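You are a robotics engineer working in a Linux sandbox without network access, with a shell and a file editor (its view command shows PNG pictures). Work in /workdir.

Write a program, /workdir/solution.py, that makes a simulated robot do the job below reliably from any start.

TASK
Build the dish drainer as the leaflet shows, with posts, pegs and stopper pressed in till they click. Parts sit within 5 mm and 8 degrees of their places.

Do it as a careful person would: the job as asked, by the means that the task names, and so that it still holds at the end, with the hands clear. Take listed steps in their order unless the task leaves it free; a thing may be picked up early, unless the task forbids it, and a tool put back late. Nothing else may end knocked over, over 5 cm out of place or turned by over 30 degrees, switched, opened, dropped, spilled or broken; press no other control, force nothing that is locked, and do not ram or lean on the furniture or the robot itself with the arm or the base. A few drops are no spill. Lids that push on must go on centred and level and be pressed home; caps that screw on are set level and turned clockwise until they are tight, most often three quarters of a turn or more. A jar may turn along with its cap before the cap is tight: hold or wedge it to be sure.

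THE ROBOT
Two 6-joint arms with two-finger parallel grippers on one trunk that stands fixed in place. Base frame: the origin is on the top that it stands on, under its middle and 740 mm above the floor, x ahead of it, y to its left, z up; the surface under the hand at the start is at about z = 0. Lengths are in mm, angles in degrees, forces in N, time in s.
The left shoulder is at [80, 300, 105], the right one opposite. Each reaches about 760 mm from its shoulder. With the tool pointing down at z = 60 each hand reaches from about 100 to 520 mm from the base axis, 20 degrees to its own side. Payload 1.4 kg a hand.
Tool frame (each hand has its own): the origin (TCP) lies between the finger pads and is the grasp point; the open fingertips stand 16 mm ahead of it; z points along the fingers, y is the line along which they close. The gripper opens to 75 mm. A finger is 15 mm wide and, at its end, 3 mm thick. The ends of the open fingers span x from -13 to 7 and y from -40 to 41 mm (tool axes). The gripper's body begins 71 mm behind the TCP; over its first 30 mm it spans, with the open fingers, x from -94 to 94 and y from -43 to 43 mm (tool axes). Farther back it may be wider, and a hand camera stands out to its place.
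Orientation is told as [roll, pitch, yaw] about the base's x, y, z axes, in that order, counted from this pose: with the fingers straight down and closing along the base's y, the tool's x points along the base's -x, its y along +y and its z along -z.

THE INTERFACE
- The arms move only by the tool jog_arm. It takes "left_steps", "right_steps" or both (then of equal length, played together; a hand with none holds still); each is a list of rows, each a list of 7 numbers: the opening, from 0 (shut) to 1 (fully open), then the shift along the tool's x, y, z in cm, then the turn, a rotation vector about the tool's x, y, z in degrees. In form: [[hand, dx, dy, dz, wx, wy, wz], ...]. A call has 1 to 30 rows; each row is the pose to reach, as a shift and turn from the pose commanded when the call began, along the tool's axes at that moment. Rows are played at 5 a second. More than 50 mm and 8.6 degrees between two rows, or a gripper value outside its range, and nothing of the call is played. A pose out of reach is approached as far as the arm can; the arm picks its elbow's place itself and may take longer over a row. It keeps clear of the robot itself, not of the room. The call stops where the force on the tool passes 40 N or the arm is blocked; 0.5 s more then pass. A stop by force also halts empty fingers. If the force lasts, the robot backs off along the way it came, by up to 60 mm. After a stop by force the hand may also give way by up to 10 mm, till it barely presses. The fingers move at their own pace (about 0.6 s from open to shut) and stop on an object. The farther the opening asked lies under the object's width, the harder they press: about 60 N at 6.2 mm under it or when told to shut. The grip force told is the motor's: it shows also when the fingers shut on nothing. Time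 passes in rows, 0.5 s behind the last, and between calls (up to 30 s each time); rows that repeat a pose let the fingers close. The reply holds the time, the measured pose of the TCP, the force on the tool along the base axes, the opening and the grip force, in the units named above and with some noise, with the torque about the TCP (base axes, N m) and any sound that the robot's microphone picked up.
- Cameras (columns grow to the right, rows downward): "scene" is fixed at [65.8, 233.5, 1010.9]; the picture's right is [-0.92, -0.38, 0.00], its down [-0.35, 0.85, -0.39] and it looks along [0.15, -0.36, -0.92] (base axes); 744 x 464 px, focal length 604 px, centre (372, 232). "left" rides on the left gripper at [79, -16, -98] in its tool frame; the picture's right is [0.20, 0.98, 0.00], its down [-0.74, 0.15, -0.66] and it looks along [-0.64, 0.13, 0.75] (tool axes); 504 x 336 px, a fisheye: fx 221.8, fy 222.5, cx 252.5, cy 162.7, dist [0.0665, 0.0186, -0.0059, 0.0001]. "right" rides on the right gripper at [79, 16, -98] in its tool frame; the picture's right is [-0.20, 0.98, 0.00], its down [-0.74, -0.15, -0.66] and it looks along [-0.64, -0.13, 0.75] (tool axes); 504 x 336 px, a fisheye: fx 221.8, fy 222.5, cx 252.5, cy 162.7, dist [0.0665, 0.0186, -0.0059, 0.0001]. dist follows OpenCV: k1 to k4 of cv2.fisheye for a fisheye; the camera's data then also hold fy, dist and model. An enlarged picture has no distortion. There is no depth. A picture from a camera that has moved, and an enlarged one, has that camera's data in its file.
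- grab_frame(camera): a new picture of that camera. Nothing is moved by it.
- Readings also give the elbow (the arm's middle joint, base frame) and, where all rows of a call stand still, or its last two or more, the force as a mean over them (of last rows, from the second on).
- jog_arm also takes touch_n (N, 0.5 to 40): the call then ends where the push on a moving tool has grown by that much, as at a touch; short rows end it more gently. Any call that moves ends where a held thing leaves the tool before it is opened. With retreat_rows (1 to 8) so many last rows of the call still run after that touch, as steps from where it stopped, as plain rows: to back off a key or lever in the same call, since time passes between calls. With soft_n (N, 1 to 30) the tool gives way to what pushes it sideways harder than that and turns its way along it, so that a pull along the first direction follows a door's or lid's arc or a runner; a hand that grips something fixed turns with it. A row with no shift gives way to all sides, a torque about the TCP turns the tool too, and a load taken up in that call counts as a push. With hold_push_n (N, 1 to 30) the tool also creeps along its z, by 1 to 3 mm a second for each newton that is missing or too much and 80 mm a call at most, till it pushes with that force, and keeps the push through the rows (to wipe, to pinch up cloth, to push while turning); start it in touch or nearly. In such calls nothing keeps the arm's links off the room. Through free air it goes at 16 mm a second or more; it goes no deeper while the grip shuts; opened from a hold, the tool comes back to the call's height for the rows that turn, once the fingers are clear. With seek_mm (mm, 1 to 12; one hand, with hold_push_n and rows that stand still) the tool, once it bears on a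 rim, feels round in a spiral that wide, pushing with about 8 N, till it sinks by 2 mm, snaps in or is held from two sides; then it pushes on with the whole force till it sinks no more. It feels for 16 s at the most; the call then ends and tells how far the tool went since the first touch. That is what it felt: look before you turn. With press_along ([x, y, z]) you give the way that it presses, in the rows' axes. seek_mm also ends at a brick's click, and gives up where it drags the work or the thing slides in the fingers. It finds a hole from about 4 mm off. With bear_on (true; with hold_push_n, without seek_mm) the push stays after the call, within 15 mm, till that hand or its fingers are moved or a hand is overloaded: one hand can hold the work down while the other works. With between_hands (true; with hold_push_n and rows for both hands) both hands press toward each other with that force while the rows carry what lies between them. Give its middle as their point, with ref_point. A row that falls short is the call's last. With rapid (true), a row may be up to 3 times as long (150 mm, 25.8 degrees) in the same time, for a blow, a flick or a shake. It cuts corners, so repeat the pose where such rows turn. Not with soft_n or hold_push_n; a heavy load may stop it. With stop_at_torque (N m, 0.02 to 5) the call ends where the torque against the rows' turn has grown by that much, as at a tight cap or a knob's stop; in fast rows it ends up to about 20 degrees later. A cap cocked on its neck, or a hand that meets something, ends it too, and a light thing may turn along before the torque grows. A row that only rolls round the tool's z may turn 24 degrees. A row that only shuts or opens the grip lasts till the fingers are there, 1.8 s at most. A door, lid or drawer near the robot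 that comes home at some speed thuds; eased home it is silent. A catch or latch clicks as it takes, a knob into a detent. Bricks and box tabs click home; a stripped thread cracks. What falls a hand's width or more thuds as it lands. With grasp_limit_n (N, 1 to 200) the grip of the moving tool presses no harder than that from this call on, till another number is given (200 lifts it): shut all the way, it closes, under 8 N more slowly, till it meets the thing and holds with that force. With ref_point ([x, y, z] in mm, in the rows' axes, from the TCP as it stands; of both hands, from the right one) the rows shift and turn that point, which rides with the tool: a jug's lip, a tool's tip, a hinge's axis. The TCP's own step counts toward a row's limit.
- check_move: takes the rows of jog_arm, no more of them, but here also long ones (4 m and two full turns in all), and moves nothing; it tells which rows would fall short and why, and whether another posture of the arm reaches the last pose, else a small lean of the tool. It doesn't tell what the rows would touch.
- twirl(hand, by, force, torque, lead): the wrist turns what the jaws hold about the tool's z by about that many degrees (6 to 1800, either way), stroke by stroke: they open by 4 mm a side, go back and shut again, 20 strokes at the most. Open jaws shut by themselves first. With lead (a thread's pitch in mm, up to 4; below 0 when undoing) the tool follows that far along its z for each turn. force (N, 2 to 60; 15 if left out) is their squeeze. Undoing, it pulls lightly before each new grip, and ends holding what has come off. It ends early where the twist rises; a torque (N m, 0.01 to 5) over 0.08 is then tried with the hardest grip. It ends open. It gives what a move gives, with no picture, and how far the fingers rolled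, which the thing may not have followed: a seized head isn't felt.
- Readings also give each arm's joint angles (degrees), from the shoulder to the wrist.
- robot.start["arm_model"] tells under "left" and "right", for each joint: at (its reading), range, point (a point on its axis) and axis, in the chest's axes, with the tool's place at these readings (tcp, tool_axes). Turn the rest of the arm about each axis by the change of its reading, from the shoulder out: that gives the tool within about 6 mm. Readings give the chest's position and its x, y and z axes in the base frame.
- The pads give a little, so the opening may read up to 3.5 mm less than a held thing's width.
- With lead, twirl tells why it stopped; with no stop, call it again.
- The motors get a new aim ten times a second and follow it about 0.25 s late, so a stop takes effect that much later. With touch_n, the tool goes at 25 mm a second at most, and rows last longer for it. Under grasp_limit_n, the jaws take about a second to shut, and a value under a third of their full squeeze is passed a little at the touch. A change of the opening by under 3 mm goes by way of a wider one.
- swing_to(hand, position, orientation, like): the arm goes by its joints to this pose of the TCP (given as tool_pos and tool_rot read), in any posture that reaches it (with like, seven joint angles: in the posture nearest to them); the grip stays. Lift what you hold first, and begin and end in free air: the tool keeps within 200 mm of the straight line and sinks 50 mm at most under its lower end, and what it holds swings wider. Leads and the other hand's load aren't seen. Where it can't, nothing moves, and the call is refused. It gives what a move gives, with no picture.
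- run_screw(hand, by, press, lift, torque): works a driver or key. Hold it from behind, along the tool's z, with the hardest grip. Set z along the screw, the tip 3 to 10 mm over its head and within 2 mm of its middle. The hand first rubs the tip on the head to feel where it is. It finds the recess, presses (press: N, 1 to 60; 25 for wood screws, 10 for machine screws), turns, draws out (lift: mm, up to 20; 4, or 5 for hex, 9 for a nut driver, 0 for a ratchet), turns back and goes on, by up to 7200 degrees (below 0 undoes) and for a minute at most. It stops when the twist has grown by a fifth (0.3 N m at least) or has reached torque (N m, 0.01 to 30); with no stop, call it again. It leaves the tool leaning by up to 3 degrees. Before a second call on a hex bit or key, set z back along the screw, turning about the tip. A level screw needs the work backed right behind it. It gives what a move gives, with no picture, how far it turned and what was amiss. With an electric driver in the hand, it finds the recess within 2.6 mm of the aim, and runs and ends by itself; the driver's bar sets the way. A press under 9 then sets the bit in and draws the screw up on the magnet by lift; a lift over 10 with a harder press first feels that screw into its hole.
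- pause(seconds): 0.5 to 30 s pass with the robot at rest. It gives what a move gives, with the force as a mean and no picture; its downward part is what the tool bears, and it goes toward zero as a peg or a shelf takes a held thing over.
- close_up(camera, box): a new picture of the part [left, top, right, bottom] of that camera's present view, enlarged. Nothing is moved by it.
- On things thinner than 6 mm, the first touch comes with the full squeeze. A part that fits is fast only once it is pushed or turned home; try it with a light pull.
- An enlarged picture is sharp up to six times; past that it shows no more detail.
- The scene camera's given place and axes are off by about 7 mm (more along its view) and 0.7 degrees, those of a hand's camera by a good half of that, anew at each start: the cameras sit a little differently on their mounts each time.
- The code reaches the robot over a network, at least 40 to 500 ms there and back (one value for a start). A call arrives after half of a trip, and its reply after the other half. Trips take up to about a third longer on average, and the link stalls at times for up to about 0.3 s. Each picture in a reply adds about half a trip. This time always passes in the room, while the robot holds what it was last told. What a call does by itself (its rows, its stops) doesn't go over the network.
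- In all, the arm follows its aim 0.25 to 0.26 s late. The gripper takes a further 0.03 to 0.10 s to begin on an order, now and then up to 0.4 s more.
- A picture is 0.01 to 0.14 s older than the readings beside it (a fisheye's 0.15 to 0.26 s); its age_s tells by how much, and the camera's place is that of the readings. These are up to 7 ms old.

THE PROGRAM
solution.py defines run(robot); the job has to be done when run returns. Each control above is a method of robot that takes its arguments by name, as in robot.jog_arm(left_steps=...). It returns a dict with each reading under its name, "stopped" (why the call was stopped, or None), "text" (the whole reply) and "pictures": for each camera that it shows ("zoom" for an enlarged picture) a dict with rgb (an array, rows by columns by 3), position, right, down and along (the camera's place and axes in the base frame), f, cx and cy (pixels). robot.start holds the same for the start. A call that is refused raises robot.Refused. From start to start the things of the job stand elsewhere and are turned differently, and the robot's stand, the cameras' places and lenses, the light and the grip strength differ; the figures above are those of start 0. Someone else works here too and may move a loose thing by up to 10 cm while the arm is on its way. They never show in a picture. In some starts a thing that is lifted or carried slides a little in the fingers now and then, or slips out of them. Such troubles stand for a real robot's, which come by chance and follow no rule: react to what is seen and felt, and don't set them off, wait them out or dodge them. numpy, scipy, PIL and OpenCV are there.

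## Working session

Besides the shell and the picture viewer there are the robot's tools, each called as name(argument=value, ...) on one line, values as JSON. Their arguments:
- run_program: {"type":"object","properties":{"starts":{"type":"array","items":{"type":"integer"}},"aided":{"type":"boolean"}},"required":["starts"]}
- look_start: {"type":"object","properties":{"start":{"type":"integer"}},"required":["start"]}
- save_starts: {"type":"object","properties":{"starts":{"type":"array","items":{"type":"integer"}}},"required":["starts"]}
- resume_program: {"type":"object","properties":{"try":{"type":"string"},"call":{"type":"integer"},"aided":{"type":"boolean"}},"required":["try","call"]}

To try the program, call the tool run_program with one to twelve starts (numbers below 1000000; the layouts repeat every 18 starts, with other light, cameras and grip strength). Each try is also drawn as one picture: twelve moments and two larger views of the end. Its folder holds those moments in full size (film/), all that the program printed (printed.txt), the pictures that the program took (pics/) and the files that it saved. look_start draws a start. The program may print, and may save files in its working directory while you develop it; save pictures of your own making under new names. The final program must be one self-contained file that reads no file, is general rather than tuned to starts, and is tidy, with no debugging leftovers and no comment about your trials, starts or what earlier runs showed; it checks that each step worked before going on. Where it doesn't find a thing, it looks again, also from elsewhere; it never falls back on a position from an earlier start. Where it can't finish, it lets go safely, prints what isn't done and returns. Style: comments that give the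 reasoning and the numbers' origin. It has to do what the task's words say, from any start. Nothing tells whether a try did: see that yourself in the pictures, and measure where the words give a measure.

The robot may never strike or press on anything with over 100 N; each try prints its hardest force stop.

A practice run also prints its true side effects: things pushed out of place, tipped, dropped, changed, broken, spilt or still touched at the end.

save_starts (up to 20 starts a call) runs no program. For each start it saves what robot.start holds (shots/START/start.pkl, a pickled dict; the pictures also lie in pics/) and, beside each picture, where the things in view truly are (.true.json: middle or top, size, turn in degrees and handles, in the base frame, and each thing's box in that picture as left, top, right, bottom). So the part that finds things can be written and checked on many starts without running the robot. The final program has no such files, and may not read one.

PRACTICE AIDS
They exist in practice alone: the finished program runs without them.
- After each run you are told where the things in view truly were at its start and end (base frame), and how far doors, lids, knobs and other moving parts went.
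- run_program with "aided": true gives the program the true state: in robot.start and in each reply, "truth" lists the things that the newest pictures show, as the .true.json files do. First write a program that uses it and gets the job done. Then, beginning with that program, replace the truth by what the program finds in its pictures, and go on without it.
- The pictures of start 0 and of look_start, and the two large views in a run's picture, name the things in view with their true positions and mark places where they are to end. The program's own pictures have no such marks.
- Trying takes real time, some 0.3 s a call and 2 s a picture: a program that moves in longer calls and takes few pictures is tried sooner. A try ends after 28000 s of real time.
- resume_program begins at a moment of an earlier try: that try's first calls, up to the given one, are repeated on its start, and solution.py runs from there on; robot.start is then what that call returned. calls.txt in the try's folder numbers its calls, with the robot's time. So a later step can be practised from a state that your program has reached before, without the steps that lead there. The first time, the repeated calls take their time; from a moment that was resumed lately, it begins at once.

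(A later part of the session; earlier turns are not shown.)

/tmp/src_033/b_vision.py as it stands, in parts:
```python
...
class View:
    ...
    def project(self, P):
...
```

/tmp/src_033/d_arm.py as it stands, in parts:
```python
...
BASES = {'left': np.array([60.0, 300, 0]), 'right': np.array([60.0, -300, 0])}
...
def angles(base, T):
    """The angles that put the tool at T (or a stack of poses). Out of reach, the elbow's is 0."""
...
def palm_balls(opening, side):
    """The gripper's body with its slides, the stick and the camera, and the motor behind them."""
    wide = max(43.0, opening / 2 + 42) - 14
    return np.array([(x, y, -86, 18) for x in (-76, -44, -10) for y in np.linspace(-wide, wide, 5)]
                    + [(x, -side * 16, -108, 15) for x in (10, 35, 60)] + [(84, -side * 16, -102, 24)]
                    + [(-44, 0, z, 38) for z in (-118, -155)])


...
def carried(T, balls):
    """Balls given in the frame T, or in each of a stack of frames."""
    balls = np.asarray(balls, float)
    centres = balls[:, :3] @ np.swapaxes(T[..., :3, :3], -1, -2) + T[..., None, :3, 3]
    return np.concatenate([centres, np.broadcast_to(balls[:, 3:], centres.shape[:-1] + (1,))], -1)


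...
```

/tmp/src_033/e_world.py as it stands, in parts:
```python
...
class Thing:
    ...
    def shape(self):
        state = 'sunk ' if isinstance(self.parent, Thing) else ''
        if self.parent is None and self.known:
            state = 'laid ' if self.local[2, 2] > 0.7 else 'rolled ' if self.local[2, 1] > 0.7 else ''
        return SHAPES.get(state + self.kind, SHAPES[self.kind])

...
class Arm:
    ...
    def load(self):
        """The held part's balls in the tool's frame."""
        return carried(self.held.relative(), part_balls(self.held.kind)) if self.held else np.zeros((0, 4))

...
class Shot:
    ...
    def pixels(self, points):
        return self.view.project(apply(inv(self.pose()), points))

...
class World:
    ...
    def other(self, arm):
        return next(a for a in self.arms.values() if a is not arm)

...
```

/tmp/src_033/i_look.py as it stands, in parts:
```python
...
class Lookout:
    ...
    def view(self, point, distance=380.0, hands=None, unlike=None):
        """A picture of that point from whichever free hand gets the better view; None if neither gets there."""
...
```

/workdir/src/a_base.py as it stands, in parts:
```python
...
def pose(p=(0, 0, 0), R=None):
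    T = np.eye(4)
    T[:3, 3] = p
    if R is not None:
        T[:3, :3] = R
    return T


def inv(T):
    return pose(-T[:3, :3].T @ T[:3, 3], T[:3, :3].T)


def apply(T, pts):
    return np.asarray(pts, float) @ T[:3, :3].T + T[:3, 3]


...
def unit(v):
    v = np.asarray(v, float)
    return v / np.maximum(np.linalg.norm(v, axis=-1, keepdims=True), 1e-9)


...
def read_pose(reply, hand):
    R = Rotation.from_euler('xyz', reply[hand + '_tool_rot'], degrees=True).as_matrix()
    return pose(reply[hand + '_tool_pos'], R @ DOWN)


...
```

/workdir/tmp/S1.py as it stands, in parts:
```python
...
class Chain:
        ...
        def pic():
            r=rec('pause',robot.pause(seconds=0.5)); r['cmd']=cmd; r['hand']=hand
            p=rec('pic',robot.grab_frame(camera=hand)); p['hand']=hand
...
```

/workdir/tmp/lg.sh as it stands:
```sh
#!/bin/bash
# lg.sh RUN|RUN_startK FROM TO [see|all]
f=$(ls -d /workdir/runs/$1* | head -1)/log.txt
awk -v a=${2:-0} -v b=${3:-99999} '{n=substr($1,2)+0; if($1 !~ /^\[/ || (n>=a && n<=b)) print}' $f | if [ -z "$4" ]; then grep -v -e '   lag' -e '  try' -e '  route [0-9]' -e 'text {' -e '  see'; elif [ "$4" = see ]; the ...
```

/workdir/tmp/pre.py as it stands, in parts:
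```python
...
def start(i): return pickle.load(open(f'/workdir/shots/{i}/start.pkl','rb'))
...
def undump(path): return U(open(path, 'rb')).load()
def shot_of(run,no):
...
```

```bash
cd /workdir; export OMP_NUM_THREADS=1 OPENBLAS_NUM_THREADS=1; grep -n "holds the" runs/0[23][246]_*/log.txt | cut -c1-150; cat > tmp/z1.py <<'E'
exec(open('/workdir/tmp/pre.py').read())
def show_(run,nos,hand='right'):
    rec=pickle.load(open('/workdir/runs/%s/rec.pkl'%run,'rb'))
    for n,k,a,r,t in rec:
        if n in nos and hand+'_joint angles' in r:
            T=read_pose(r,hand); F=np.array(r[hand+'_ft_force']); M=np.array(r[hand+'_wrist_torque'])*1000
            print(n,k,r[hand+'_tool_pos'],r[hand+'_tool_rot'],r[hand+'_joint angles'],F,M,'lever(base)',np.round(np.cross(F,M)/(F@F)),'lever(tool)',np.round(T[:3,:3].T@np.cross(F,M)/(F@F)), 'F tool',np.round(T[:3,:3].T@F))
show_('034_start73',[376,378,379,388,409,411,412])
show_('032_start55',[335,336,337])
E
python3 tmp/z1.py; tmp/lg.sh 032_start55 332 337 all | cut -c1-220;  python3 - <<'E'
import cv2,numpy as np
ims=[cv2.imread('/workdir/runs/034_start73/st/fit%04d.jpg'%n) for n in (377,410)]
cv2.imwrite('/workdir/tmp/a.png',np.hstack([cv2.resize(i,None,fx=.8,fy=.8) for i in ims]))
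E
```

```text
runs/024_start27/log.txt:766:[384 1638] TROUBLE something holds the right arm back
runs/024_start27/log.txt:777:[394 1689] TROUBLE something holds the right arm back
runs/024_start37/log.txt:661:[351 1576] TROUBLE something holds the right arm back
runs/026_start55/log.txt:769:[417 1330] TROUBLE something holds the right arm back
runs/026_start55/log.txt:891:[479 1495] TROUBLE something holds the right arm back
runs/032_start44/log.txt:832:[453 1494]  view failed something holds the left arm back
runs/032_start44/log.txt:952:[519 1667]  view failed something holds the right arm back
runs/032_start55/log.txt:597:[337 1102] TROUBLE something holds the right arm back
runs/034_start73/log.txt:728:[378 1496] TROUBLE something holds the right arm back
376 jog_arm [104.3, -61.6, 50.1] [-3.5, -36.4, 89.0] [79.3, -29.1, 0.0, 148.1, 24.6, 87.8, -7.8] [0.7 2.1 1.1] [-80. -20.  50.] lever(base) [ 21. -20.  25.] lever(tool) [  1. -23. -31.] F tool [-2. -1.  0.]
378 jog_arm [106.6, -45.7, 29.1] [-3.2, -35.6, 88.3] [79.6, -21.7, 0.0, 149.0, 17.0, 88.2, -7.0] [ 2.2  1.2 25.7] [-3920.   750.   110.] lever(base) [ -29. -151.   10.] lever(tool) [118.  19. -98.] F tool [-16.  -3. -20.]
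379 swing_to [106.6, -45.7, 29.1] [-3.2, -35.6, 88.3] [79.7, -21.7, 0.0, 149.0, 17.0, 88.2, -7.0] [ 1.9  1.8 25.2] [-3880.   710.   160.] lever(base) [ -27. -153.   13.] lever(tool) [ 117.   17. -101.] F tool [-16.  -3. -19.]
388 jog_arm [106.9, -21.6, 28.9] [-3.0, -38.0, 88.1] [80.3, -17.1, 0.0, 147.3, 11.7, 88.2, -6.1] [ 0.9 -0.6  0.9] [-50.  30.  40.] lever(base) [-26. -41.  -2.] lever(tool) [ 34.  23. -26.] F tool [-0. -1. -1.]
409 jog_arm [122.2, 15.0, 54.3] [-2.5, -37.8, 81.5] [79.8, -10.0, 0.0, 135.7, 16.4, 91.4, -1.4] [ 0.3  2.5 -0.1] [ 0. 30. 10.] lever(base) [ 4. -0.  1.] lever(tool) [-1. -4. -1.] F tool [-2.  0.  2.]
411 jog_arm [124.6, 34.2, 28.1] [-2.6, -37.0, 81.6] [80.1, -2.1, 0.0, 134.9, 10.1, 91.7, -1.2] [-1.2 -9.5 15.5] [-80. 280. 150.] lever(base) [-17.  -3.  -3.] lever(tool) [ 7. 17. -2.] F tool [ -2.  -1. -18.]
412 jog_arm [122.8, 36.5, 28.2] [-1.7, -37.4, 81.1] [80.0, -1.9, 0.0, 134.9, 9.5, 91.0, -0.9] [-1.7 -4.3  9.9] [-320.  130.  100.] lever(base) [-14. -25. -13.] lever(tool) [30. 10. -6.] F tool [ -2.   1. -11.]
335 jog_arm [105.4, -61.5, 48.8] [-3.2, -36.7, 88.6] [78.8, -29.3, 0.0, 148.7, 23.9, 87.3, -7.9] [ 0.7 -0.3  1.1] [-60.  20.  20.] lever(base) [-16. -45.  -2.] lever(tool) [ 37.  13. -26.] F tool [-0. -1. -1.]
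337 jog_arm [104.1, -51.5, 26.1] [-3.1, -34.6, 88.2] [80.1, -22.2, 0.0, 149.6, 17.9, 88.5, -6.6] [ 0.8  1.3 32.2] [-4530.   840.   100.] lever(base) [ -26. -140.    6.] lever(tool) [113.  17. -86.] F tool [-19.  -2. -26.]
[332 1084]   see right tray 0.47 92 [ 1.55  1.38  0.22  0.06 -0.01 -0.11] [ 417.17 -108.18   -0.81] True
[332 1084]   see right cup 0.64 83 [0.77 0.73 0.43 0.2  0.71 0.98] [ 383.55 -211.65    4.37] True
[332 1084] MARK done 14 cup
[333 1088] PLAN long rail right 4.2 [27.8   0.   19.55] [ 0.57  0.   -0.82] [100.6  -83.64   0.15] [-0. -0.  1.] 18 
[334 1090]  near 1.4 11.4
[334 1091]   route 3 0 11.4 [14.08 11.35] [113.61  44.28] 120 False
[335 1096]    lag [ 0.02 -0.47 -0.17  0.47  0.01 -0.19] [ 1.  1.  1. -1.  1.  1.] band [0.13 0.03 0.38 0.41 0.4  0.47] bias [ 0.07 -0.07 -0.06 -0.05 -0.05  0.11] [ 0.7 -0.3  1.1]
[336 1097]   see right tray 0.44 134 [-0.04  0.05  0.62 -0.03  0.39 -0.11] [ 417.12 -108.13   -0.79] False
[336 1097]   see right holder 0.61 34 [ 0.15  1.64  3.6   0.33 -0.13  0.03] [363.16 191.12   0.32] True
[336 1098]   see right long rail 0.97 155 [-0.14  0.2  -0.41  0.24 -0.42 -0.48] [196.59 -93.25  -0.08] True
[336 1098]   see right short rail 0.95 21 [-0.05  0.09  0.06  0.01  0.05 -0.01] [330.45 140.49  -0.02] True
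[336 1098]   see right short rail 0.97 34 [-0.1   0.2  -0.15 -0.01 -0.1  -0.07] [388.51  85.42  -0.23] True
[336 1098]   see right long rail 0.91 217 [ 2.16  1.66  1.23  0.17 -0.26  0.07] [ 99.91 -81.85   0.43] True
[336 1098]  pre [-6.22  0.64 -1.68 -0.06 -0.94  0.27]
[337 1102]    lag [-0.34  0.36  0.64 -3.98 -0.78 -0.07] [ 1.  1.  1. -1.  1.  1.] band [0.14 0.03 0.34 0.31 0.4  0.43] bias [ 0.07 -0.23 -0.12  0.11 -0.05  0.04] [ 0.8  1.3 32.2]
[337 1102] TROUBLE something holds the right arm back
[337 1102] MARK trouble
```

```bash
cd /workdir; export OMP_NUM_THREADS=1 OPENBLAS_NUM_THREADS=1; cat > tmp/z2.py <<'E'
exec(open('/workdir/tmp/pre.py').read())
import os
def circles(im,s,balls,sc,col):
    b=carried(inv(s.pose()),balls); b=b[b[:,2]>b[:,3]]
    far=b[:,2] if s.view.dist is None else np.linalg.norm(b[:,:3],axis=1)
    for uv,r in zip(s.view.project(b[:,:3]),s.view.f[0]*b[:,3]/far):
        if np.abs(uv).max()<3000: cv2.circle(im,(int(uv[0]*sc),int(uv[1]*sc)),int(r*sc),col,1,cv2.LINE_AA)
# helper pictures in which the other hand's camera shows from the side
out=[]
for run in ('034_start73','034_start77','034_start79','032_start49'):
  for f in sorted(glob.glob('/workdir/runs/%s/st/shot*.pkl'%run)):
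    no=int(f[-8:-4]); w,name,pic,gain,aim=undump(f)
    if name=='scene' or pic.get('dist') is None: continue
    o=w.other(w.arms[name]); C=w.arms[name].camera.pose(); P=o.camera.pose()[:3,3]
    d=apply(inv(C),P); side=abs(unit(P-C[:3,3])@o.pose()[:3,1])
    if unit(d)[2]>0.6 and np.linalg.norm(d)<420: out.append((side,run,no,round(np.linalg.norm(d))))
out.sort(reverse=True); print(out[:12])
ims=[]
for side,run,no,_ in out[:4]:
    w,s=shot_of(run,no); o=w.other(s.arm); sc=4
    im=cv2.resize(np.ascontiguousarray(s.view.rgb),None,fx=sc,fy=sc,interpolation=cv2.INTER_CUBIC)
    im=(255*(im/255.)**0.6).astype(np.uint8)
    circles(im,s,carried(o.pose(),palm_balls(o.opening,o.side)),sc,(255,255,0))
    c=(s.pixels(o.camera.pose()[:3,3])*sc).astype(int); c=np.clip(c,[350,300],[im.shape[1]-350,im.shape[0]-300])
    ims.append(im[c[1]-300:c[1]+300,c[0]-350:c[0]+350])
cv2.imwrite('/workdir/tmp/a.png',np.vstack([np.hstack(ims[:2]),np.hstack(ims[2:])])[...,::-1])
E
python3 tmp/z2.py
```

```text
[(np.float64(0.9841411004909483), '032_start49', 309, 264), (np.float64(0.9688107545770285), '032_start49', 283, 396), (np.float64(0.9635977404551314), '034_start73', 192, 223), (np.float64(0.9328335392618302), '034_start73', 146, 253), (np.float64(0.9267029604989337), '032_start49', 62, 264), (np.float64(0.9217262127931403), '032_start49', 253, 402), (np.float64(0.9084004661251854), '034_start73', 404, 381), (np.float64(0.891811491079893), '032_start49', 370, 272), (np.float64(0.8801128556464186), '032_start49', 195, 261), (np.float64(0.8791263984449821), '032_start49', 229, 273), (np.float64(0.8742805634848801), '032_start49', 212, 273), (np.float64(0.8724965942812125), '032_start49', 136, 270)]
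```

View /workdir/tmp/a.png

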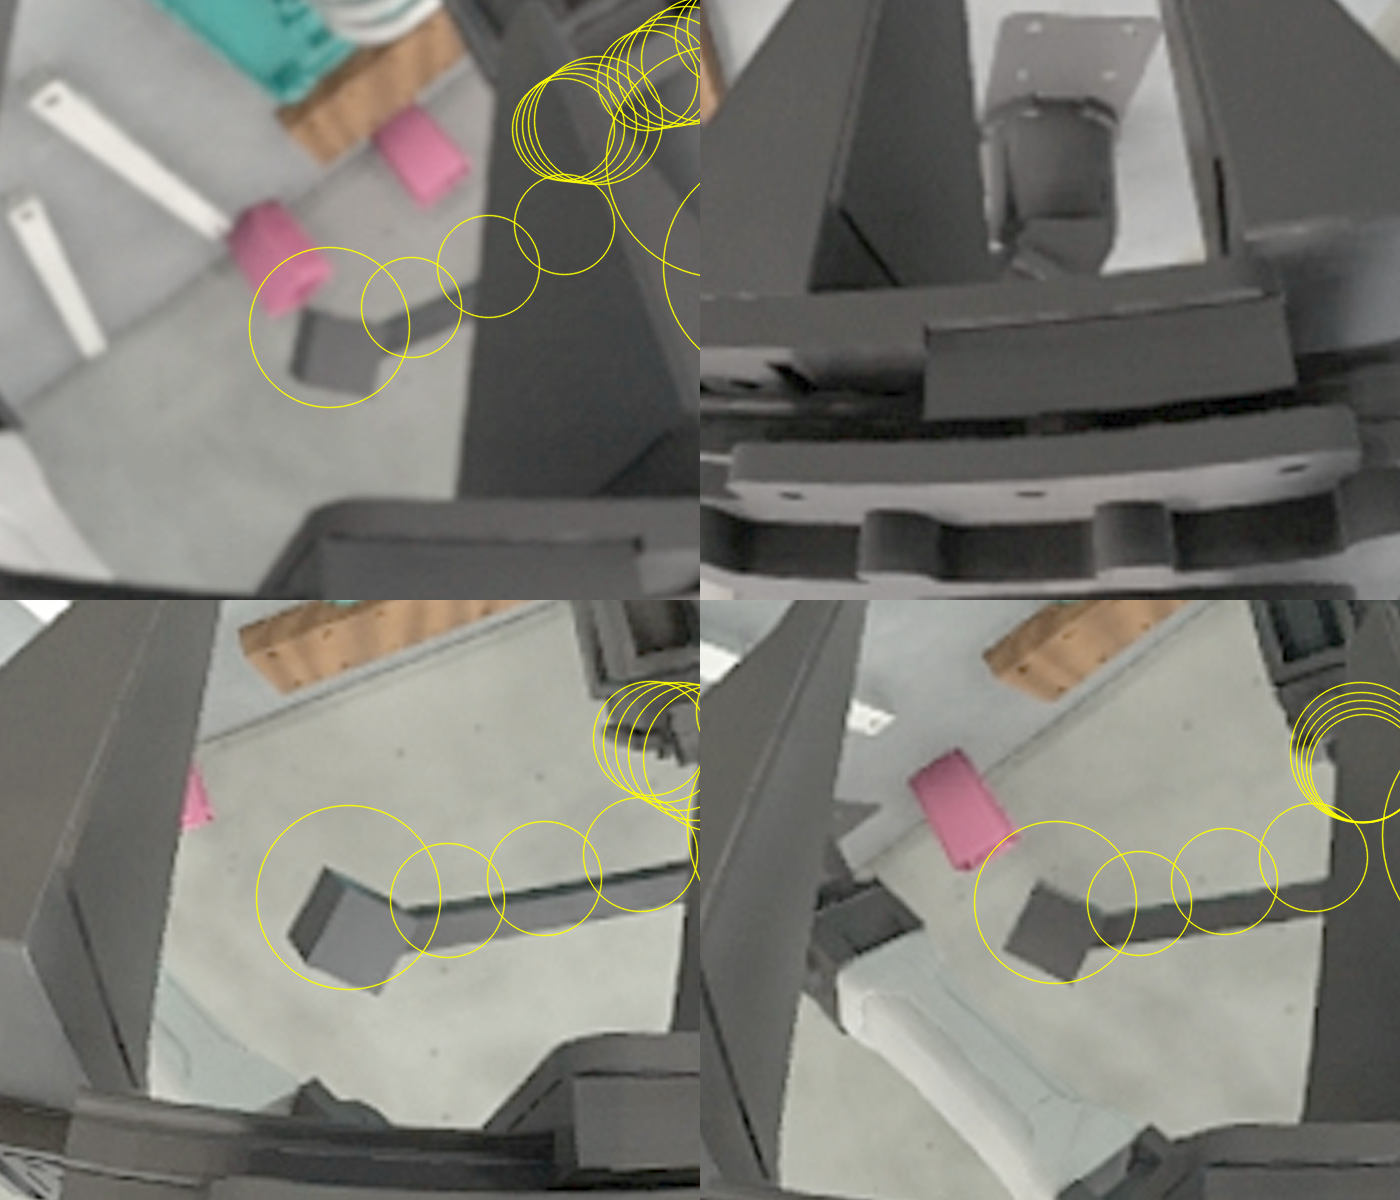

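```bash
cd /workdir; export OMP_NUM_THREADS=1 OPENBLAS_NUM_THREADS=1; cat >> tmp/z1.py <<'E'
print()
show_('034_start73',[380,381,382])
rec=pickle.load(open('/workdir/runs/034_start73/rec.pkl','rb'))
for n,k,a,r,t in rec:
    if n in (378,379): print(n,k,r['text'][:900]); 
    if n==378: print(np.round(a['right_steps'],2))
for run,n0,h in (('032_start44',453,'left'),('032_start44',519,'right'),('026_start55',417,'right'),('026_start55',479,'right'),('024_start37',351,'right'),('024_start27',384,'right')):
    print(run); show_(run,[n0],h)
rec=pickle.load(open('/workdir/runs/034_start73/rec.pkl','rb'))
r=[r for n,k,a,r,t in rec if n==378][0]
print(np.degrees(angles(BASES['right'],read_pose(r,'right'))))
print(start(0)['arm_model']['right'])
E
python3 tmp/z1.py | tail -n +10
```

```text
380 jog_arm [106.6, -45.7, 29.1] [-3.2, -35.6, 88.3] [79.7, -21.7, 0.0, 149.0, 17.0, 88.2, -7.0] [ 2.1  1.7 26.8] [-3840.   720.   140.] lever(base) [ -26. -142.   11.] lever(tool) [110.  17. -93.] F tool [-17.  -3. -21.]
381 swing_to [106.7, -45.6, 29.9] [-3.3, -35.6, 88.3] [79.6, -21.8, 0.0, 148.8, 17.2, 88.3, -7.0] [0.5 0.7 6.3] [-1080.   250.   100.] lever(base) [ -37. -170.   22.] lever(tool) [ 126.   25. -119.] F tool [-4. -1. -5.]
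382 jog_arm [106.6, -62.9, 61.5] [-3.3, -36.5, 88.2] [78.6, -30.3, 0.0, 146.0, 27.7, 87.5, -7.7] [-1.3  0.5 -3. ] [ 70.  10. -30.] lever(base) [  1. -23.  -4.] lever(tool) [ 21.  -3. -10.] F tool [1. 1. 3.]
378 jog_arm t: 900.2
left_tool_pos: [256.1, 232.0, 170.4]
left_tool_rot: [0.8, -11.8, -20.3]
left_ft_force: [0.0, -0.5, 0.0]
left_mean force: [0.16, -0.34, 0.25]
left_wrist_torque: [-0.02, 0.01, 0.0]
left_grip_width: 26.8
left_grasp_force: 0.1
left_joint angles: [19.8, -14.3, 0.0, 105.7, 76.7, 90.7, -0.5]
left_elbow: [18.0, 313.6, 360.5]
right_tool_pos: [106.6, -45.7, 29.1]
right_tool_rot: [-3.2, -35.6, 88.3]
right_ft_force: [2.2, 1.2, 25.7]
right_mean force: [1.68, 1.42, 26.73]
right_wrist_torque: [-3.92, 0.75, 0.11]
right_grip_width: 36.1
right_grasp_force: 0.1
right_joint angles: [79.6, -21.7, 0.0, 149.0, 17.0, 88.2, -7.0]
right_elbow: [49.6, -376.4, 351.2]
right joints allow a turn about the tool's z of: [130.0, -30.0]
chest position: [0.0, -0.0, 104.9]
chest axes: [[1.0, 0.0, 0.0], [0.0, 1.0, 0.0], [0.0, 0.0, 1.0]]
[[ 0.48 -1.03  0.07  0.2  -1.22 -1.62 -1.  ]
 [ 0.48 -1.03  0.07  0.2  -1.22 -1.62 -1.  ]
 [ 0.48 -0.63  0.01  0.65 -0.25 -1.    0.19]
 [ 0.48 -0.61 -0.04  1.01  0.04 -0.96  0.56]
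 [ 0.48 -0.6  -0.02  1.36  0.03 -0.97  0.57]
 [ 0.48 -0.59 -0.01  1.72  0.03 -0.98  0.57]
 [ 0.48 -0.58  0.    2.08  0.03 -0.98  0.57]
 [ 0.48 -0.57  0.02  2.44  0.03 -0.99  0.57]
 [ 0.48 -0.56  0.03  2.79  0.02 -0.99  0.57]
 [ 0.48 -0.55  0.04  3.15  0.02 -1.    0.58]
 [ 0.48 -0.55  0.04  3.15  0.02 -1.    0.58]
 [ 0.48 -0.55  0.04  3.15  0.02 -1.    0.58]
 [ 0.48 -0.55  0.04  3.15  0.02 -1.    0.58]
 [ 0.48 -0.55  0.04  3.15  0.02 -1.    0.58]]
379 swing_to t: 901.1
left_tool_pos: [256.1, 232.0, 170.4]
left_tool_rot: [0.8, -11.8, -20.3]
left_ft_force: [-0.1, 0.8, 0.2]
left_wrist_torque: [0.01, 0.02, 0.0]
left_grip_width: 26.8
left_grasp_force: 0.1
left_joint angles: [19.8, -14.3, 0.0, 105.7, 76.7, 90.7, -0.5]
left_elbow: [18.0, 313.6, 360.5]
right_tool_pos: [106.6, -45.7, 29.1]
right_tool_rot: [-3.2, -35.6, 88.3]
right_ft_force: [1.9, 1.8, 25.2]
right_wrist_torque: [-3.88, 0.71, 0.16]
right_grip_width: 36.1
right_grasp_force: 0.1
right_joint angles: [79.7, -21.7, 0.0, 149.0, 17.0, 88.2, -7.0]
right_elbow: [49.6, -376.4, 351.2]
chest position: [0.0, -0.0, 104.9]
chest axes: [[1.0, 0.0, 0.0], [0.0, 1.0, 0.0], [0.0, 0.0, 1.0]]
032_start44
453 jog_arm [432.9, -98.5, 267.5] [-39.9, 25.5, 42.7] [34.7, 35.4, 0.0, 44.6, 61.4, 62.4, 96.5] [-5.7  3.3 -3.3] [ 80. -50. -10.] lever(base) [-4. -6.  0.] lever(tool) [6. 0. 3.] F tool [ 0.  7. -1.]
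032_start44
519 jog_arm [466.3, -35.4, 251.3] [42.7, 27.2, -29.6] [15.4, 41.7, 0.0, 37.0, 81.1, 44.2, 64.4] [-0.9 -0.1 -0.7] [-40. -50.  10.] lever(base) [-27.  28.  31.] lever(tool) [48. 15. -0.] F tool [ 0. -1.  0.]
026_start55
417 jog_arm [105.8, -43.7, 29.6] [-3.7, -35.9, 88.8] [80.1, -21.5, 0.0, 148.9, 16.6, 88.6, -7.0] [ 2.7  1.1 24.1] [-3690.   710.   160.] lever(base) [ -29. -152.   10.] lever(tool) [117.  19. -99.] F tool [-15.  -4. -19.]
026_start55
479 jog_arm [509.3, -82.3, 132.2] [-4.2, -32.6, 94.9] [20.4, 47.8, 0.0, 36.4, 81.6, 60.1, -69.4] [-7.3 -2.5 -3. ] [ 30. -10.  60.] lever(base) [-3.  5.  2.] lever(tool) [-6.  2.  1.] F tool [3. 8. 1.]
024_start37
351 jog_arm [104.9, -47.9, 29.5] [-3.1, -35.8, 88.3] [79.9, -22.6, 0.0, 149.4, 17.3, 88.2, -6.8] [ 2.   1.8 28.9] [-4360.   820.   150.] lever(base) [ -28. -150.   11.] lever(tool) [116.  18. -98.] F tool [-18.  -3. -22.]
024_start27
384 jog_arm [451.2, -320.1, 101.4] [-1.9, -0.4, 91.1] [3.4, 24.8, 0.0, 79.6, 73.7, 89.7, -87.7] [-2.   1.  16.9] [ 150. -200.   30.] lever(base) [12.  9.  1.] lever(tool) [ -9. -12.  -0.] F tool [ -1.   1. -17.]
[ 79.61 -21.63 135.18  30.76  -1.87  -7.06]
{'at': [0.29, 24.88, 0.0, 72.04, 82.72, 89.54, 0.74], 'range': [[-148.0, 173.0], [-88.0, 118.0], [0.0, 0.0], [2.0, 175.0], [-88.0, 88.0], [2.0, 178.0], [-118.0, 118.0]], 'point': [[60.0, -300.0, -40.9], [80.0, -299.9, 0.0], [80.0, -299.9, 0.0], [191.1, -299.3, 239.5], [441.5, -298.0, 269.5], [481.5, -297.9, 195.8], [442.2, -297.8, 160.2]], 'axis': [[0.0, 0.0, 1.0], [-0.0051, 1.0, 0.0], [0.0, 0.0, 0.0], [-0.0051, 1.0, 0.0], [-0.0051, 1.0, 0.0], [-1.0, -0.0051, -0.0061], [0.0061, 0.008, -1.0]], 'slides': [False, False, False, False, False, False, False], 'tcp': [399.0, -296.4, 29.0], 'tool_axes': [[-1.0, 0.0078, -0.006], [0.0078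, 0.9999, 0.008], [0.0061, 0.008, -1.0]]}
```

```bash
cd /workdir; export OMP_NUM_THREADS=1 OPENBLAS_NUM_THREADS=1; cat > tmp/z3.py <<'E'
exec(open('/workdir/tmp/pre.py').read())
rows=[]
for f in sorted(glob.glob('/workdir/runs/0[23]*/rec.pkl')):
    try: rec=pickle.load(open(f,'rb'))
    except Exception: continue
    for n,k,a,r,t in rec:
        for h,side in (('left',1),('right',-1)):
            if k!='jog_arm' or h+'_steps' not in a or 'hold_push_n' in a: continue
            T=read_pose(r,h); c=apply(T,(84,-side*16,-102)); F=np.array(r[h+'_ft_force']); M=np.array(r[h+'_wrist_torque'])*1000
            d=c-BASES[h]
            if c[2]<75 or (c[2]<110 and np.hypot(*d[:2])<170): rows.append((np.hypot(*d[:2]),f.split('/')[3],n,h,np.round(d),np.round(F),round(np.linalg.norm(M)),r[h+'_tool_pos'],r[h+'_joint angles']))
rows.sort(key=lambda r:r[0])
for r in rows:
    if r[0]<150 and r[4][2]<95: print(*r[1:])
print('lowest'); 
for r in sorted(rows,key=lambda r:r[4][2])[:12]: print(*r[1:])
E
python3 tmp/z3.py | cut -c1-190 | awk 'NR<=70 || /lowest/ {print} /lowest/{f=1;next} f{print}'
```

```text
034_start64 450 left [ 79. -39.  51.] [ 2. -1.  1.] 66 [269.0, 283.3, 36.6] [12.0, -45.8, 0.0, 160.5, 22.7, 101.7, 9.1]
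022_start28 421 left [ 80. -40.  51.] [-1. -1.  1.] 107 [270.7, 283.1, 37.7] [12.1, -45.6, 0.0, 160.4, 22.2, 102.1, 9.2]
022_start28 409 left [ 80. -41.  91.] [ 0. -0. -3.] 94 [267.6, 282.5, 60.7] [10.1, -40.1, 0.0, 150.1, 33.7, 99.1, 9.4]
025_start100 602 left [ 81. -39.  53.] [-0.  0. -1.] 49 [271.5, 283.7, 38.4] [11.3, -45.5, 0.0, 160.1, 22.3, 101.0, 9.0]
025_start100 603 left [ 81. -39.  53.] [ 0. -1.  1.] 47 [271.5, 283.7, 38.4] [11.3, -45.5, 0.0, 160.1, 22.3, 101.0, 9.0]
022_start28 408 left [ 81. -41.  88.] [ 1.  0. -0.] 46 [268.6, 283.1, 57.0] [9.9, -39.2, 0.0, 150.5, 32.8, 99.1, 9.4]
022_start28 405 left [ 81. -41.  88.] [ 1. -0.  2.] 41 [268.7, 282.4, 57.1] [10.1, -39.1, 0.0, 150.5, 32.8, 99.1, 9.4]
034_start82 398 left [ 83. -39.  48.] [ 0. -1.  2.] 115 [273.5, 285.2, 33.8] [11.4, -44.2, 0.0, 160.9, 20.2, 101.9, 9.1]
025_start100 605 left [ 99. -38.  30.] [-1.  0.  1.] 93 [289.6, 284.6, 13.7] [9.4, -34.8, 0.0, 162.5, 9.8, 99.7, 7.7]
025_start100 606 left [ 99. -39.  30.] [0. 1. 1.] 42 [289.7, 283.4, 13.6] [9.7, -34.7, 0.0, 162.5, 9.6, 99.8, 7.7]
022_start28 423 left [100. -39.  31.] [ 2. -1.  0.] 71 [289.6, 285.5, 14.9] [9.7, -34.8, 0.0, 162.2, 10.3, 100.5, 8.0]
022_start28 424 left [100. -38.  31.] [2. 0. 1.] 121 [289.9, 285.7, 15.0] [9.6, -34.9, 0.0, 162.3, 10.1, 100.5, 7.9]
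034_start64 452 left [100. -39.  29.] [-1. -1.  2.] 73 [289.9, 285.6, 13.4] [9.7, -34.6, 0.0, 162.6, 9.5, 100.7, 8.1]
034_start64 453 left [100. -39.  29.] [-2.  1.  2.] 106 [290.3, 284.6, 13.4] [10.0, -34.5, 0.0, 162.6, 9.4, 100.8, 8.1]
025_start100 607 left [101. -39.  51.] [-0.  0. -3.] 59 [291.1, 283.1, 36.7] [9.7, -37.9, 0.0, 158.3, 16.5, 99.7, 7.6]
022_start28 425 left [101. -38.  53.] [-1. -1. -3.] 87 [291.2, 286.8, 37.6] [9.3, -37.8, 0.0, 158.0, 17.0, 100.5, 7.7]
034_start64 454 left [102. -39.  51.] [ 1.  0. -2.] 97 [292.0, 284.7, 36.9] [9.8, -37.8, 0.0, 158.4, 16.2, 100.6, 8.0]
024_start37 354 right [ 19. 108.  91.] [-2.  0. -3.] 81 [104.6, -65.4, 60.8] [78.8, -31.3, 0.0, 146.8, 27.7, 87.3, -7.4]
032_start55 341 right [ 19. 108.  93.] [-1.  1. -2.] 95 [104.8, -65.4, 60.9] [79.2, -30.8, 0.0, 146.3, 28.3, 88.1, -7.3]
034_start82 400 left [104. -39.  29.] [-1. -1.  3.] 67 [294.0, 284.9, 14.3] [9.7, -33.6, 0.0, 162.4, 8.3, 100.5, 7.6]
034_start82 401 left [104. -39.  28.] [ 0. -1.  3.] 130 [294.3, 285.0, 14.2] [9.5, -33.6, 0.0, 162.4, 8.1, 100.3, 7.6]
026_start55 413 right [ 22. 109.  80.] [1. 0. 1.] 93 [105.9, -63.6, 49.2] [78.9, -30.0, 0.0, 148.9, 24.3, 87.5, -8.7]
026_start55 412 right [ 22. 109.  80.] [2. 0. 1.] 100 [106.0, -63.5, 49.2] [78.9, -30.0, 0.0, 148.9, 24.3, 87.5, -8.7]
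034_start73 382 right [ 21. 110.  93.] [-1.  0. -3.] 77 [106.6, -62.9, 61.5] [78.6, -30.3, 0.0, 146.0, 27.7, 87.5, -7.7]
026_start55 415 right [ 18. 112.  81.] [ 0. -2. -1.] 65 [102.0, -60.8, 51.6] [79.5, -30.0, 0.0, 148.6, 24.0, 87.3, -7.4]
024_start37 349 right [ 22. 111.  81.] [ 2. -0.  2.] 52 [105.4, -61.6, 50.9] [79.0, -29.7, 0.0, 148.4, 24.4, 87.4, -8.4]
034_start73 375 right [ 20. 111.  82.] [0. 3. 1.] 47 [104.3, -61.6, 50.2] [79.3, -29.1, 0.0, 148.1, 24.6, 87.8, -7.8]
034_start73 376 right [ 20. 111.  81.] [1. 2. 1.] 96 [104.3, -61.6, 50.1] [79.3, -29.1, 0.0, 148.1, 24.6, 87.8, -7.8]
025_start108 215 right [101.  52.  86.] [ 0. -2. -2.] 114 [293.6, -251.5, 92.8] [14.8, -49.5, 0.0, 154.6, 21.3, 96.3, 7.0]
032_start55 335 right [ 21. 111.  80.] [ 1. -0.  1.] 66 [105.4, -61.5, 48.8] [78.8, -29.3, 0.0, 148.7, 23.9, 87.3, -7.9]
034_start82 402 left [106. -39.  50.] [-0. -0. -3.] 78 [296.8, 285.0, 37.4] [9.4, -36.8, 0.0, 158.2, 14.8, 100.2, 7.6]
026_start55 420 right [ 20. 113.  92.] [-1. -0. -3.] 54 [105.4, -59.6, 62.3] [79.2, -30.2, 0.0, 146.2, 26.6, 87.9, -7.6]
026_start58 206 right [98. 73. 87.] [ 0. -0.  0.] 64 [285.8, -227.3, 48.2] [23.1, -26.1, 0.0, 145.5, 28.7, 100.6, 11.4]
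032_start55 337 right [ 19. 123.  62.] [ 1.  1. 32.] 4608 [104.1, -51.5, 26.1] [80.1, -22.2, 0.0, 149.6, 17.9, 88.5, -6.6]
034_start76 213 right [101.  74.  89.] [-0. -0. -2.] 54 [288.4, -227.1, 50.9] [23.4, -25.5, 0.0, 144.6, 29.2, 101.2, 11.7]
032_start58 216 right [101.  74.  88.] [-1. -1. -0.] 42 [289.3, -226.4, 51.0] [23.3, -25.9, 0.0, 145.0, 28.4, 101.0, 11.4]
032_start55 345 right [ 19. 125.  80.] [-1. -1. -0.] 45 [103.4, -47.6, 50.6] [79.6, -25.9, 0.0, 146.7, 22.0, 87.3, -6.7]
024_start37 351 right [ 20. 126.  62.] [ 2.  2. 29.] 4439 [104.9, -47.9, 29.5] [79.9, -22.6, 0.0, 149.4, 17.3, 88.2, -6.8]
025_start108 210 right [117.  52.  89.] [ 0. -2.  1.] 73 [309.6, -250.2, 89.8] [13.4, -41.7, 0.0, 151.7, 18.9, 94.9, 6.2]
026_start55 675 left [  -3. -128.   65.] [ 4.  2. 30.] 4477 [116.9, 53.8, 52.8] [82.1, -33.7, 0.0, 153.7, 15.6, 99.7, 7.1]
026_start55 568 right [ 21. 128.  83.] [ 1. -2. -0.] 62 [105.4, -44.6, 55.6] [79.6, -26.2, 0.0, 146.1, 22.1, 87.6, -7.4]
034_start77 267 right [129.  13.  84.] [-2. -1.  0.] 83 [314.6, -313.3, 48.9] [-0.2, -23.5, 0.0, 144.7, 24.4, 94.5, 1.0]
034_start73 378 right [ 21. 128.  62.] [ 2.  1. 26.] 3993 [106.6, -45.7, 29.1] [79.6, -21.7, 0.0, 149.0, 17.0, 88.2, -7.0]
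032_start59 277 right [130.  13.  83.] [ 0. -0.  2.] 30 [316.0, -313.5, 49.2] [-0.1, -23.6, 0.0, 144.9, 23.8, 94.8, 1.0]
034_start73 386 right [ 23. 129.  82.] [-0. -1.  2.] 46 [107.8, -43.9, 52.2] [78.9, -25.0, 0.0, 145.9, 21.7, 87.3, -7.3]
026_start55 417 right [ 21. 130.  62.] [ 3.  1. 24.] 3761 [105.8, -43.7, 29.6] [80.1, -21.5, 0.0, 148.9, 16.6, 88.6, -7.0]
026_start59 250 right [131.  13.  82.] [-0. -1.  2.] 17 [317.2, -312.5, 47.9] [0.5, -23.1, 0.0, 144.9, 23.3, 95.3, 1.0]
032_start55 347 right [ 23. 130.  84.] [ 0. -0. -0.] 50 [108.6, -42.2, 55.7] [79.0, -25.4, 0.0, 145.6, 21.9, 87.5, -7.3]
025_start108 213 right [121.  54.  68.] [-1. -0. -0.] 24 [314.3, -249.6, 72.4] [13.5, -40.6, 0.0, 156.4, 11.6, 95.3, 6.4]
022_start23 24 right [ 37. 129.  91.] [1. 1. 4.] 102 [46.8, -58.7, 39.7] [90.2, -18.7, 0.0, 141.0, 33.0, 78.0, -31.0]
025_start100 613 left [110. -78.  57.] [-0. -0. -2.] 84 [201.9, 93.4, 42.1] [44.2, -28.0, 0.0, 152.0, 18.5, 65.2, -30.9]
022_start23 25 right [ 37. 130.  91.] [ 0. -2. -2.] 41 [46.8, -58.6, 39.1] [90.2, -18.3, 0.0, 140.9, 33.0, 78.0, -31.0]
022_start23 23 right [ 37. 130.  92.] [ 0. -1.  1.] 65 [46.9, -58.4, 40.5] [90.1, -18.5, 0.0, 140.6, 33.3, 78.0, -31.0]
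032_start59 40 right [ 36. 131.  93.] [1. 0. 2.] 61 [46.4, -56.6, 41.2] [90.6, -18.3, 0.0, 140.5, 33.0, 78.6, -30.5]
023_start22 194 right [102.  92.  88.] [-1. -2. -2.] 61 [289.3, -225.1, 52.0] [26.1, -24.6, 0.0, 143.9, 30.0, 106.8, 20.1]
032_start59 41 right [ 36. 133.  92.] [0. 0. 5.] 94 [46.5, -53.9, 41.8] [90.4, -18.4, 0.0, 140.6, 32.2, 78.4, -30.4]
023_start41 231 right [135.  29.  85.] [-0. -2.  1.] 81 [317.1, -312.1, 50.5] [2.3, -22.4, 0.0, 143.6, 25.1, 100.0, 9.0]
023_start20 339 right [130.  56.  88.] [ 0. -1. -2.] 89 [322.4, -259.0, 83.3] [12.5, -35.5, 0.0, 149.6, 17.5, 98.2, 9.2]
026_start55 684 left [  -3. -143.   56.] [-0.  1.  2.] 52 [117.1, 38.5, 46.3] [82.2, -29.0, 0.0, 153.9, 9.8, 99.4, 8.2]
026_start55 570 right [ 21. 143.  58.] [  1. -10.  16.] 371 [104.8, -30.0, 27.1] [80.2, -18.1, 0.0, 147.8, 13.6, 87.7, -6.9]
026_start55 571 right [ 19. 144.  58.] [ 1. -5. 11.] 345 [102.1, -28.6, 27.3] [80.7, -18.1, 0.0, 147.8, 13.3, 87.6, -6.2]
032_start55 349 right [ 21. 145.  58.] [ 0. -1.  1.] 106 [105.8, -27.1, 30.4] [80.3, -18.8, 0.0, 148.0, 12.6, 88.0, -6.5]
026_start55 424 right [119.  86.  82.] [-2. -0.  1.] 42 [206.3, -87.8, 51.8] [48.6, -22.7, 0.0, 143.7, 26.6, 71.3, -33.1]
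032_start55 350 right [ 21. 145.  58.] [ 0. -4.  1.] 54 [105.5, -27.0, 30.3] [80.4, -18.7, 0.0, 148.0, 12.6, 88.1, -6.4]
024_start37 434 right [120.  86.  81.] [ 1.  2. -0.] 85 [206.4, -87.1, 51.1] [48.5, -22.4, 0.0, 143.7, 26.4, 71.0, -33.1]
025_start110 514 right [137.  56.  68.] [-2. -1. -1.] 81 [328.8, -260.7, 63.6] [12.1, -32.0, 0.0, 152.6, 11.2, 98.6, 9.1]
026_start55 572 right [ 19. 147.  81.] [ 1.  1. -6.] 700 [103.1, -24.6, 53.6] [80.7, -21.0, 0.0, 143.8, 18.8, 87.7, -6.2]
025_start100 609 left [ 111. -100.   79.] [-1.  2. -2.] 54 [202.5, 72.3, 61.4] [48.5, -24.3, 0.0, 145.0, 21.9, 67.9, -27.3]
032_start55 351 right [ 21. 148.  80.] [ 1. -0. -6.] 543 [105.5, -24.2, 54.6] [80.5, -21.4, 0.0, 144.1, 18.2, 88.1, -6.3]
034_start74 292 right [138.  55.  68.] [ 2. -1. -0.] 54 [330.7, -259.3, 62.8] [11.3, -31.2, 0.0, 152.3, 10.8, 96.8, 8.5]
lowest
025_start102 552 right [191. 396.  11.] [ 3. -6. 29.] 4251 [173.6, 184.8, 72.7] [59.1, 36.1, 0.0, 93.7, 11.3, 15.3, -49.5]
025_start102 526 right [192. 397.  11.] [ 3. -6. 28.] 4311 [174.0, 184.7, 73.9] [58.9, 35.7, 0.0, 94.8, 9.0, 14.9, -48.7]
025_start102 560 right [192. 395.  12.] [ 2. -5. 29.] 4356 [174.4, 184.2, 72.8] [58.9, 36.2, 0.0, 93.4, 11.9, 15.2, -49.4]
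025_start102 544 right [192. 395.  12.] [ 2. -6. 28.] 4246 [174.1, 183.8, 73.0] [58.9, 36.3, 0.0, 93.1, 12.7, 15.0, -50.2]
025_start102 471 right [189. 393.  13.] [ 3. -8. 27.] 4324 [174.8, 186.1, 72.7] [59.2, 35.2, 0.0, 95.8, 6.4, 16.8, -44.4]
025_start102 505 right [190. 395.  13.] [ 3. -7. 28.] 4353 [175.4, 187.2, 73.0] [59.2, 35.5, 0.0, 95.0, 7.3, 16.8, -45.2]
025_start102 497 right [192. 395.  13.] [ 3. -7. 28.] 4312 [176.5, 187.3, 73.2] [59.2, 35.3, 0.0, 95.2, 7.1, 17.0, -45.4]
025_start102 634 right [192. 395.  13.] [ 3. -7. 29.] 4362 [174.9, 185.3, 74.1] [59.0, 36.0, 0.0, 93.7, 10.9, 15.6, -48.4]
025_start102 481 right [190. 394.  14.] [ 2. -6. 28.] 4258 [174.4, 185.4, 74.2] [59.2, 35.1, 0.0, 95.5, 7.3, 16.5, -45.5]
025_start102 521 right [189. 395.  14.] [ 4. -8. 28.] 4260 [173.7, 186.7, 74.5] [59.3, 35.1, 0.0, 95.6, 6.6, 16.6, -45.2]
025_start102 489 right [190. 395.  14.] [ 3. -8. 29.] 4360 [175.1, 187.0, 74.3] [59.2, 35.0, 0.0, 95.8, 6.0, 16.9, -44.6]
025_start102 513 right [191. 395.  14.] [ 2. -6. 28.] 4281 [175.2, 186.6, 73.9] [59.2, 35.4, 0.0, 94.7, 8.5, 16.7, -46.3]
```

```bash
cd /workdir && ls && cat final.sh build.sh && wc -l src/*.py && diff -r src /tmp/src_033 && echo same
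```

```text
build.sh
final.sh
keep
pics
runs
shots
solution.py
src
start0
tmp
#!/bin/bash
# final.sh : the finished program, without the harness and the logging lines
cd /workdir; cat src/*.py | grep -v '# dbg$' > solution.py; python3 tmp/lint.py; python3 -c "import ast;ast.parse(open('solution.py').read())"
grep -n "log(\|show(\|mark(\|keep(\|open(\|dbg\|pickle" solution.py; wc solution.py
#!/bin/bash
# build.sh MAIN : development build with the harness and an experiment's main()
cd /workdir; cat src/*.py tmp/harness.py "$1" > solution.py; python3 -m pyflakes solution.py 2>/dev/null | head; python3 -c "import ast;ast.parse(open('solution.py').read())"
   102 src/a_base.py
   449 src/b_vision.py
   179 src/c_parts.py
   100 src/d_arm.py
   381 src/e_world.py
   267 src/f_find.py
   482 src/g_plan.py
   190 src/h_hand.py
   218 src/i_look.py
   451 src/j_job.py
  2819 total
same
```

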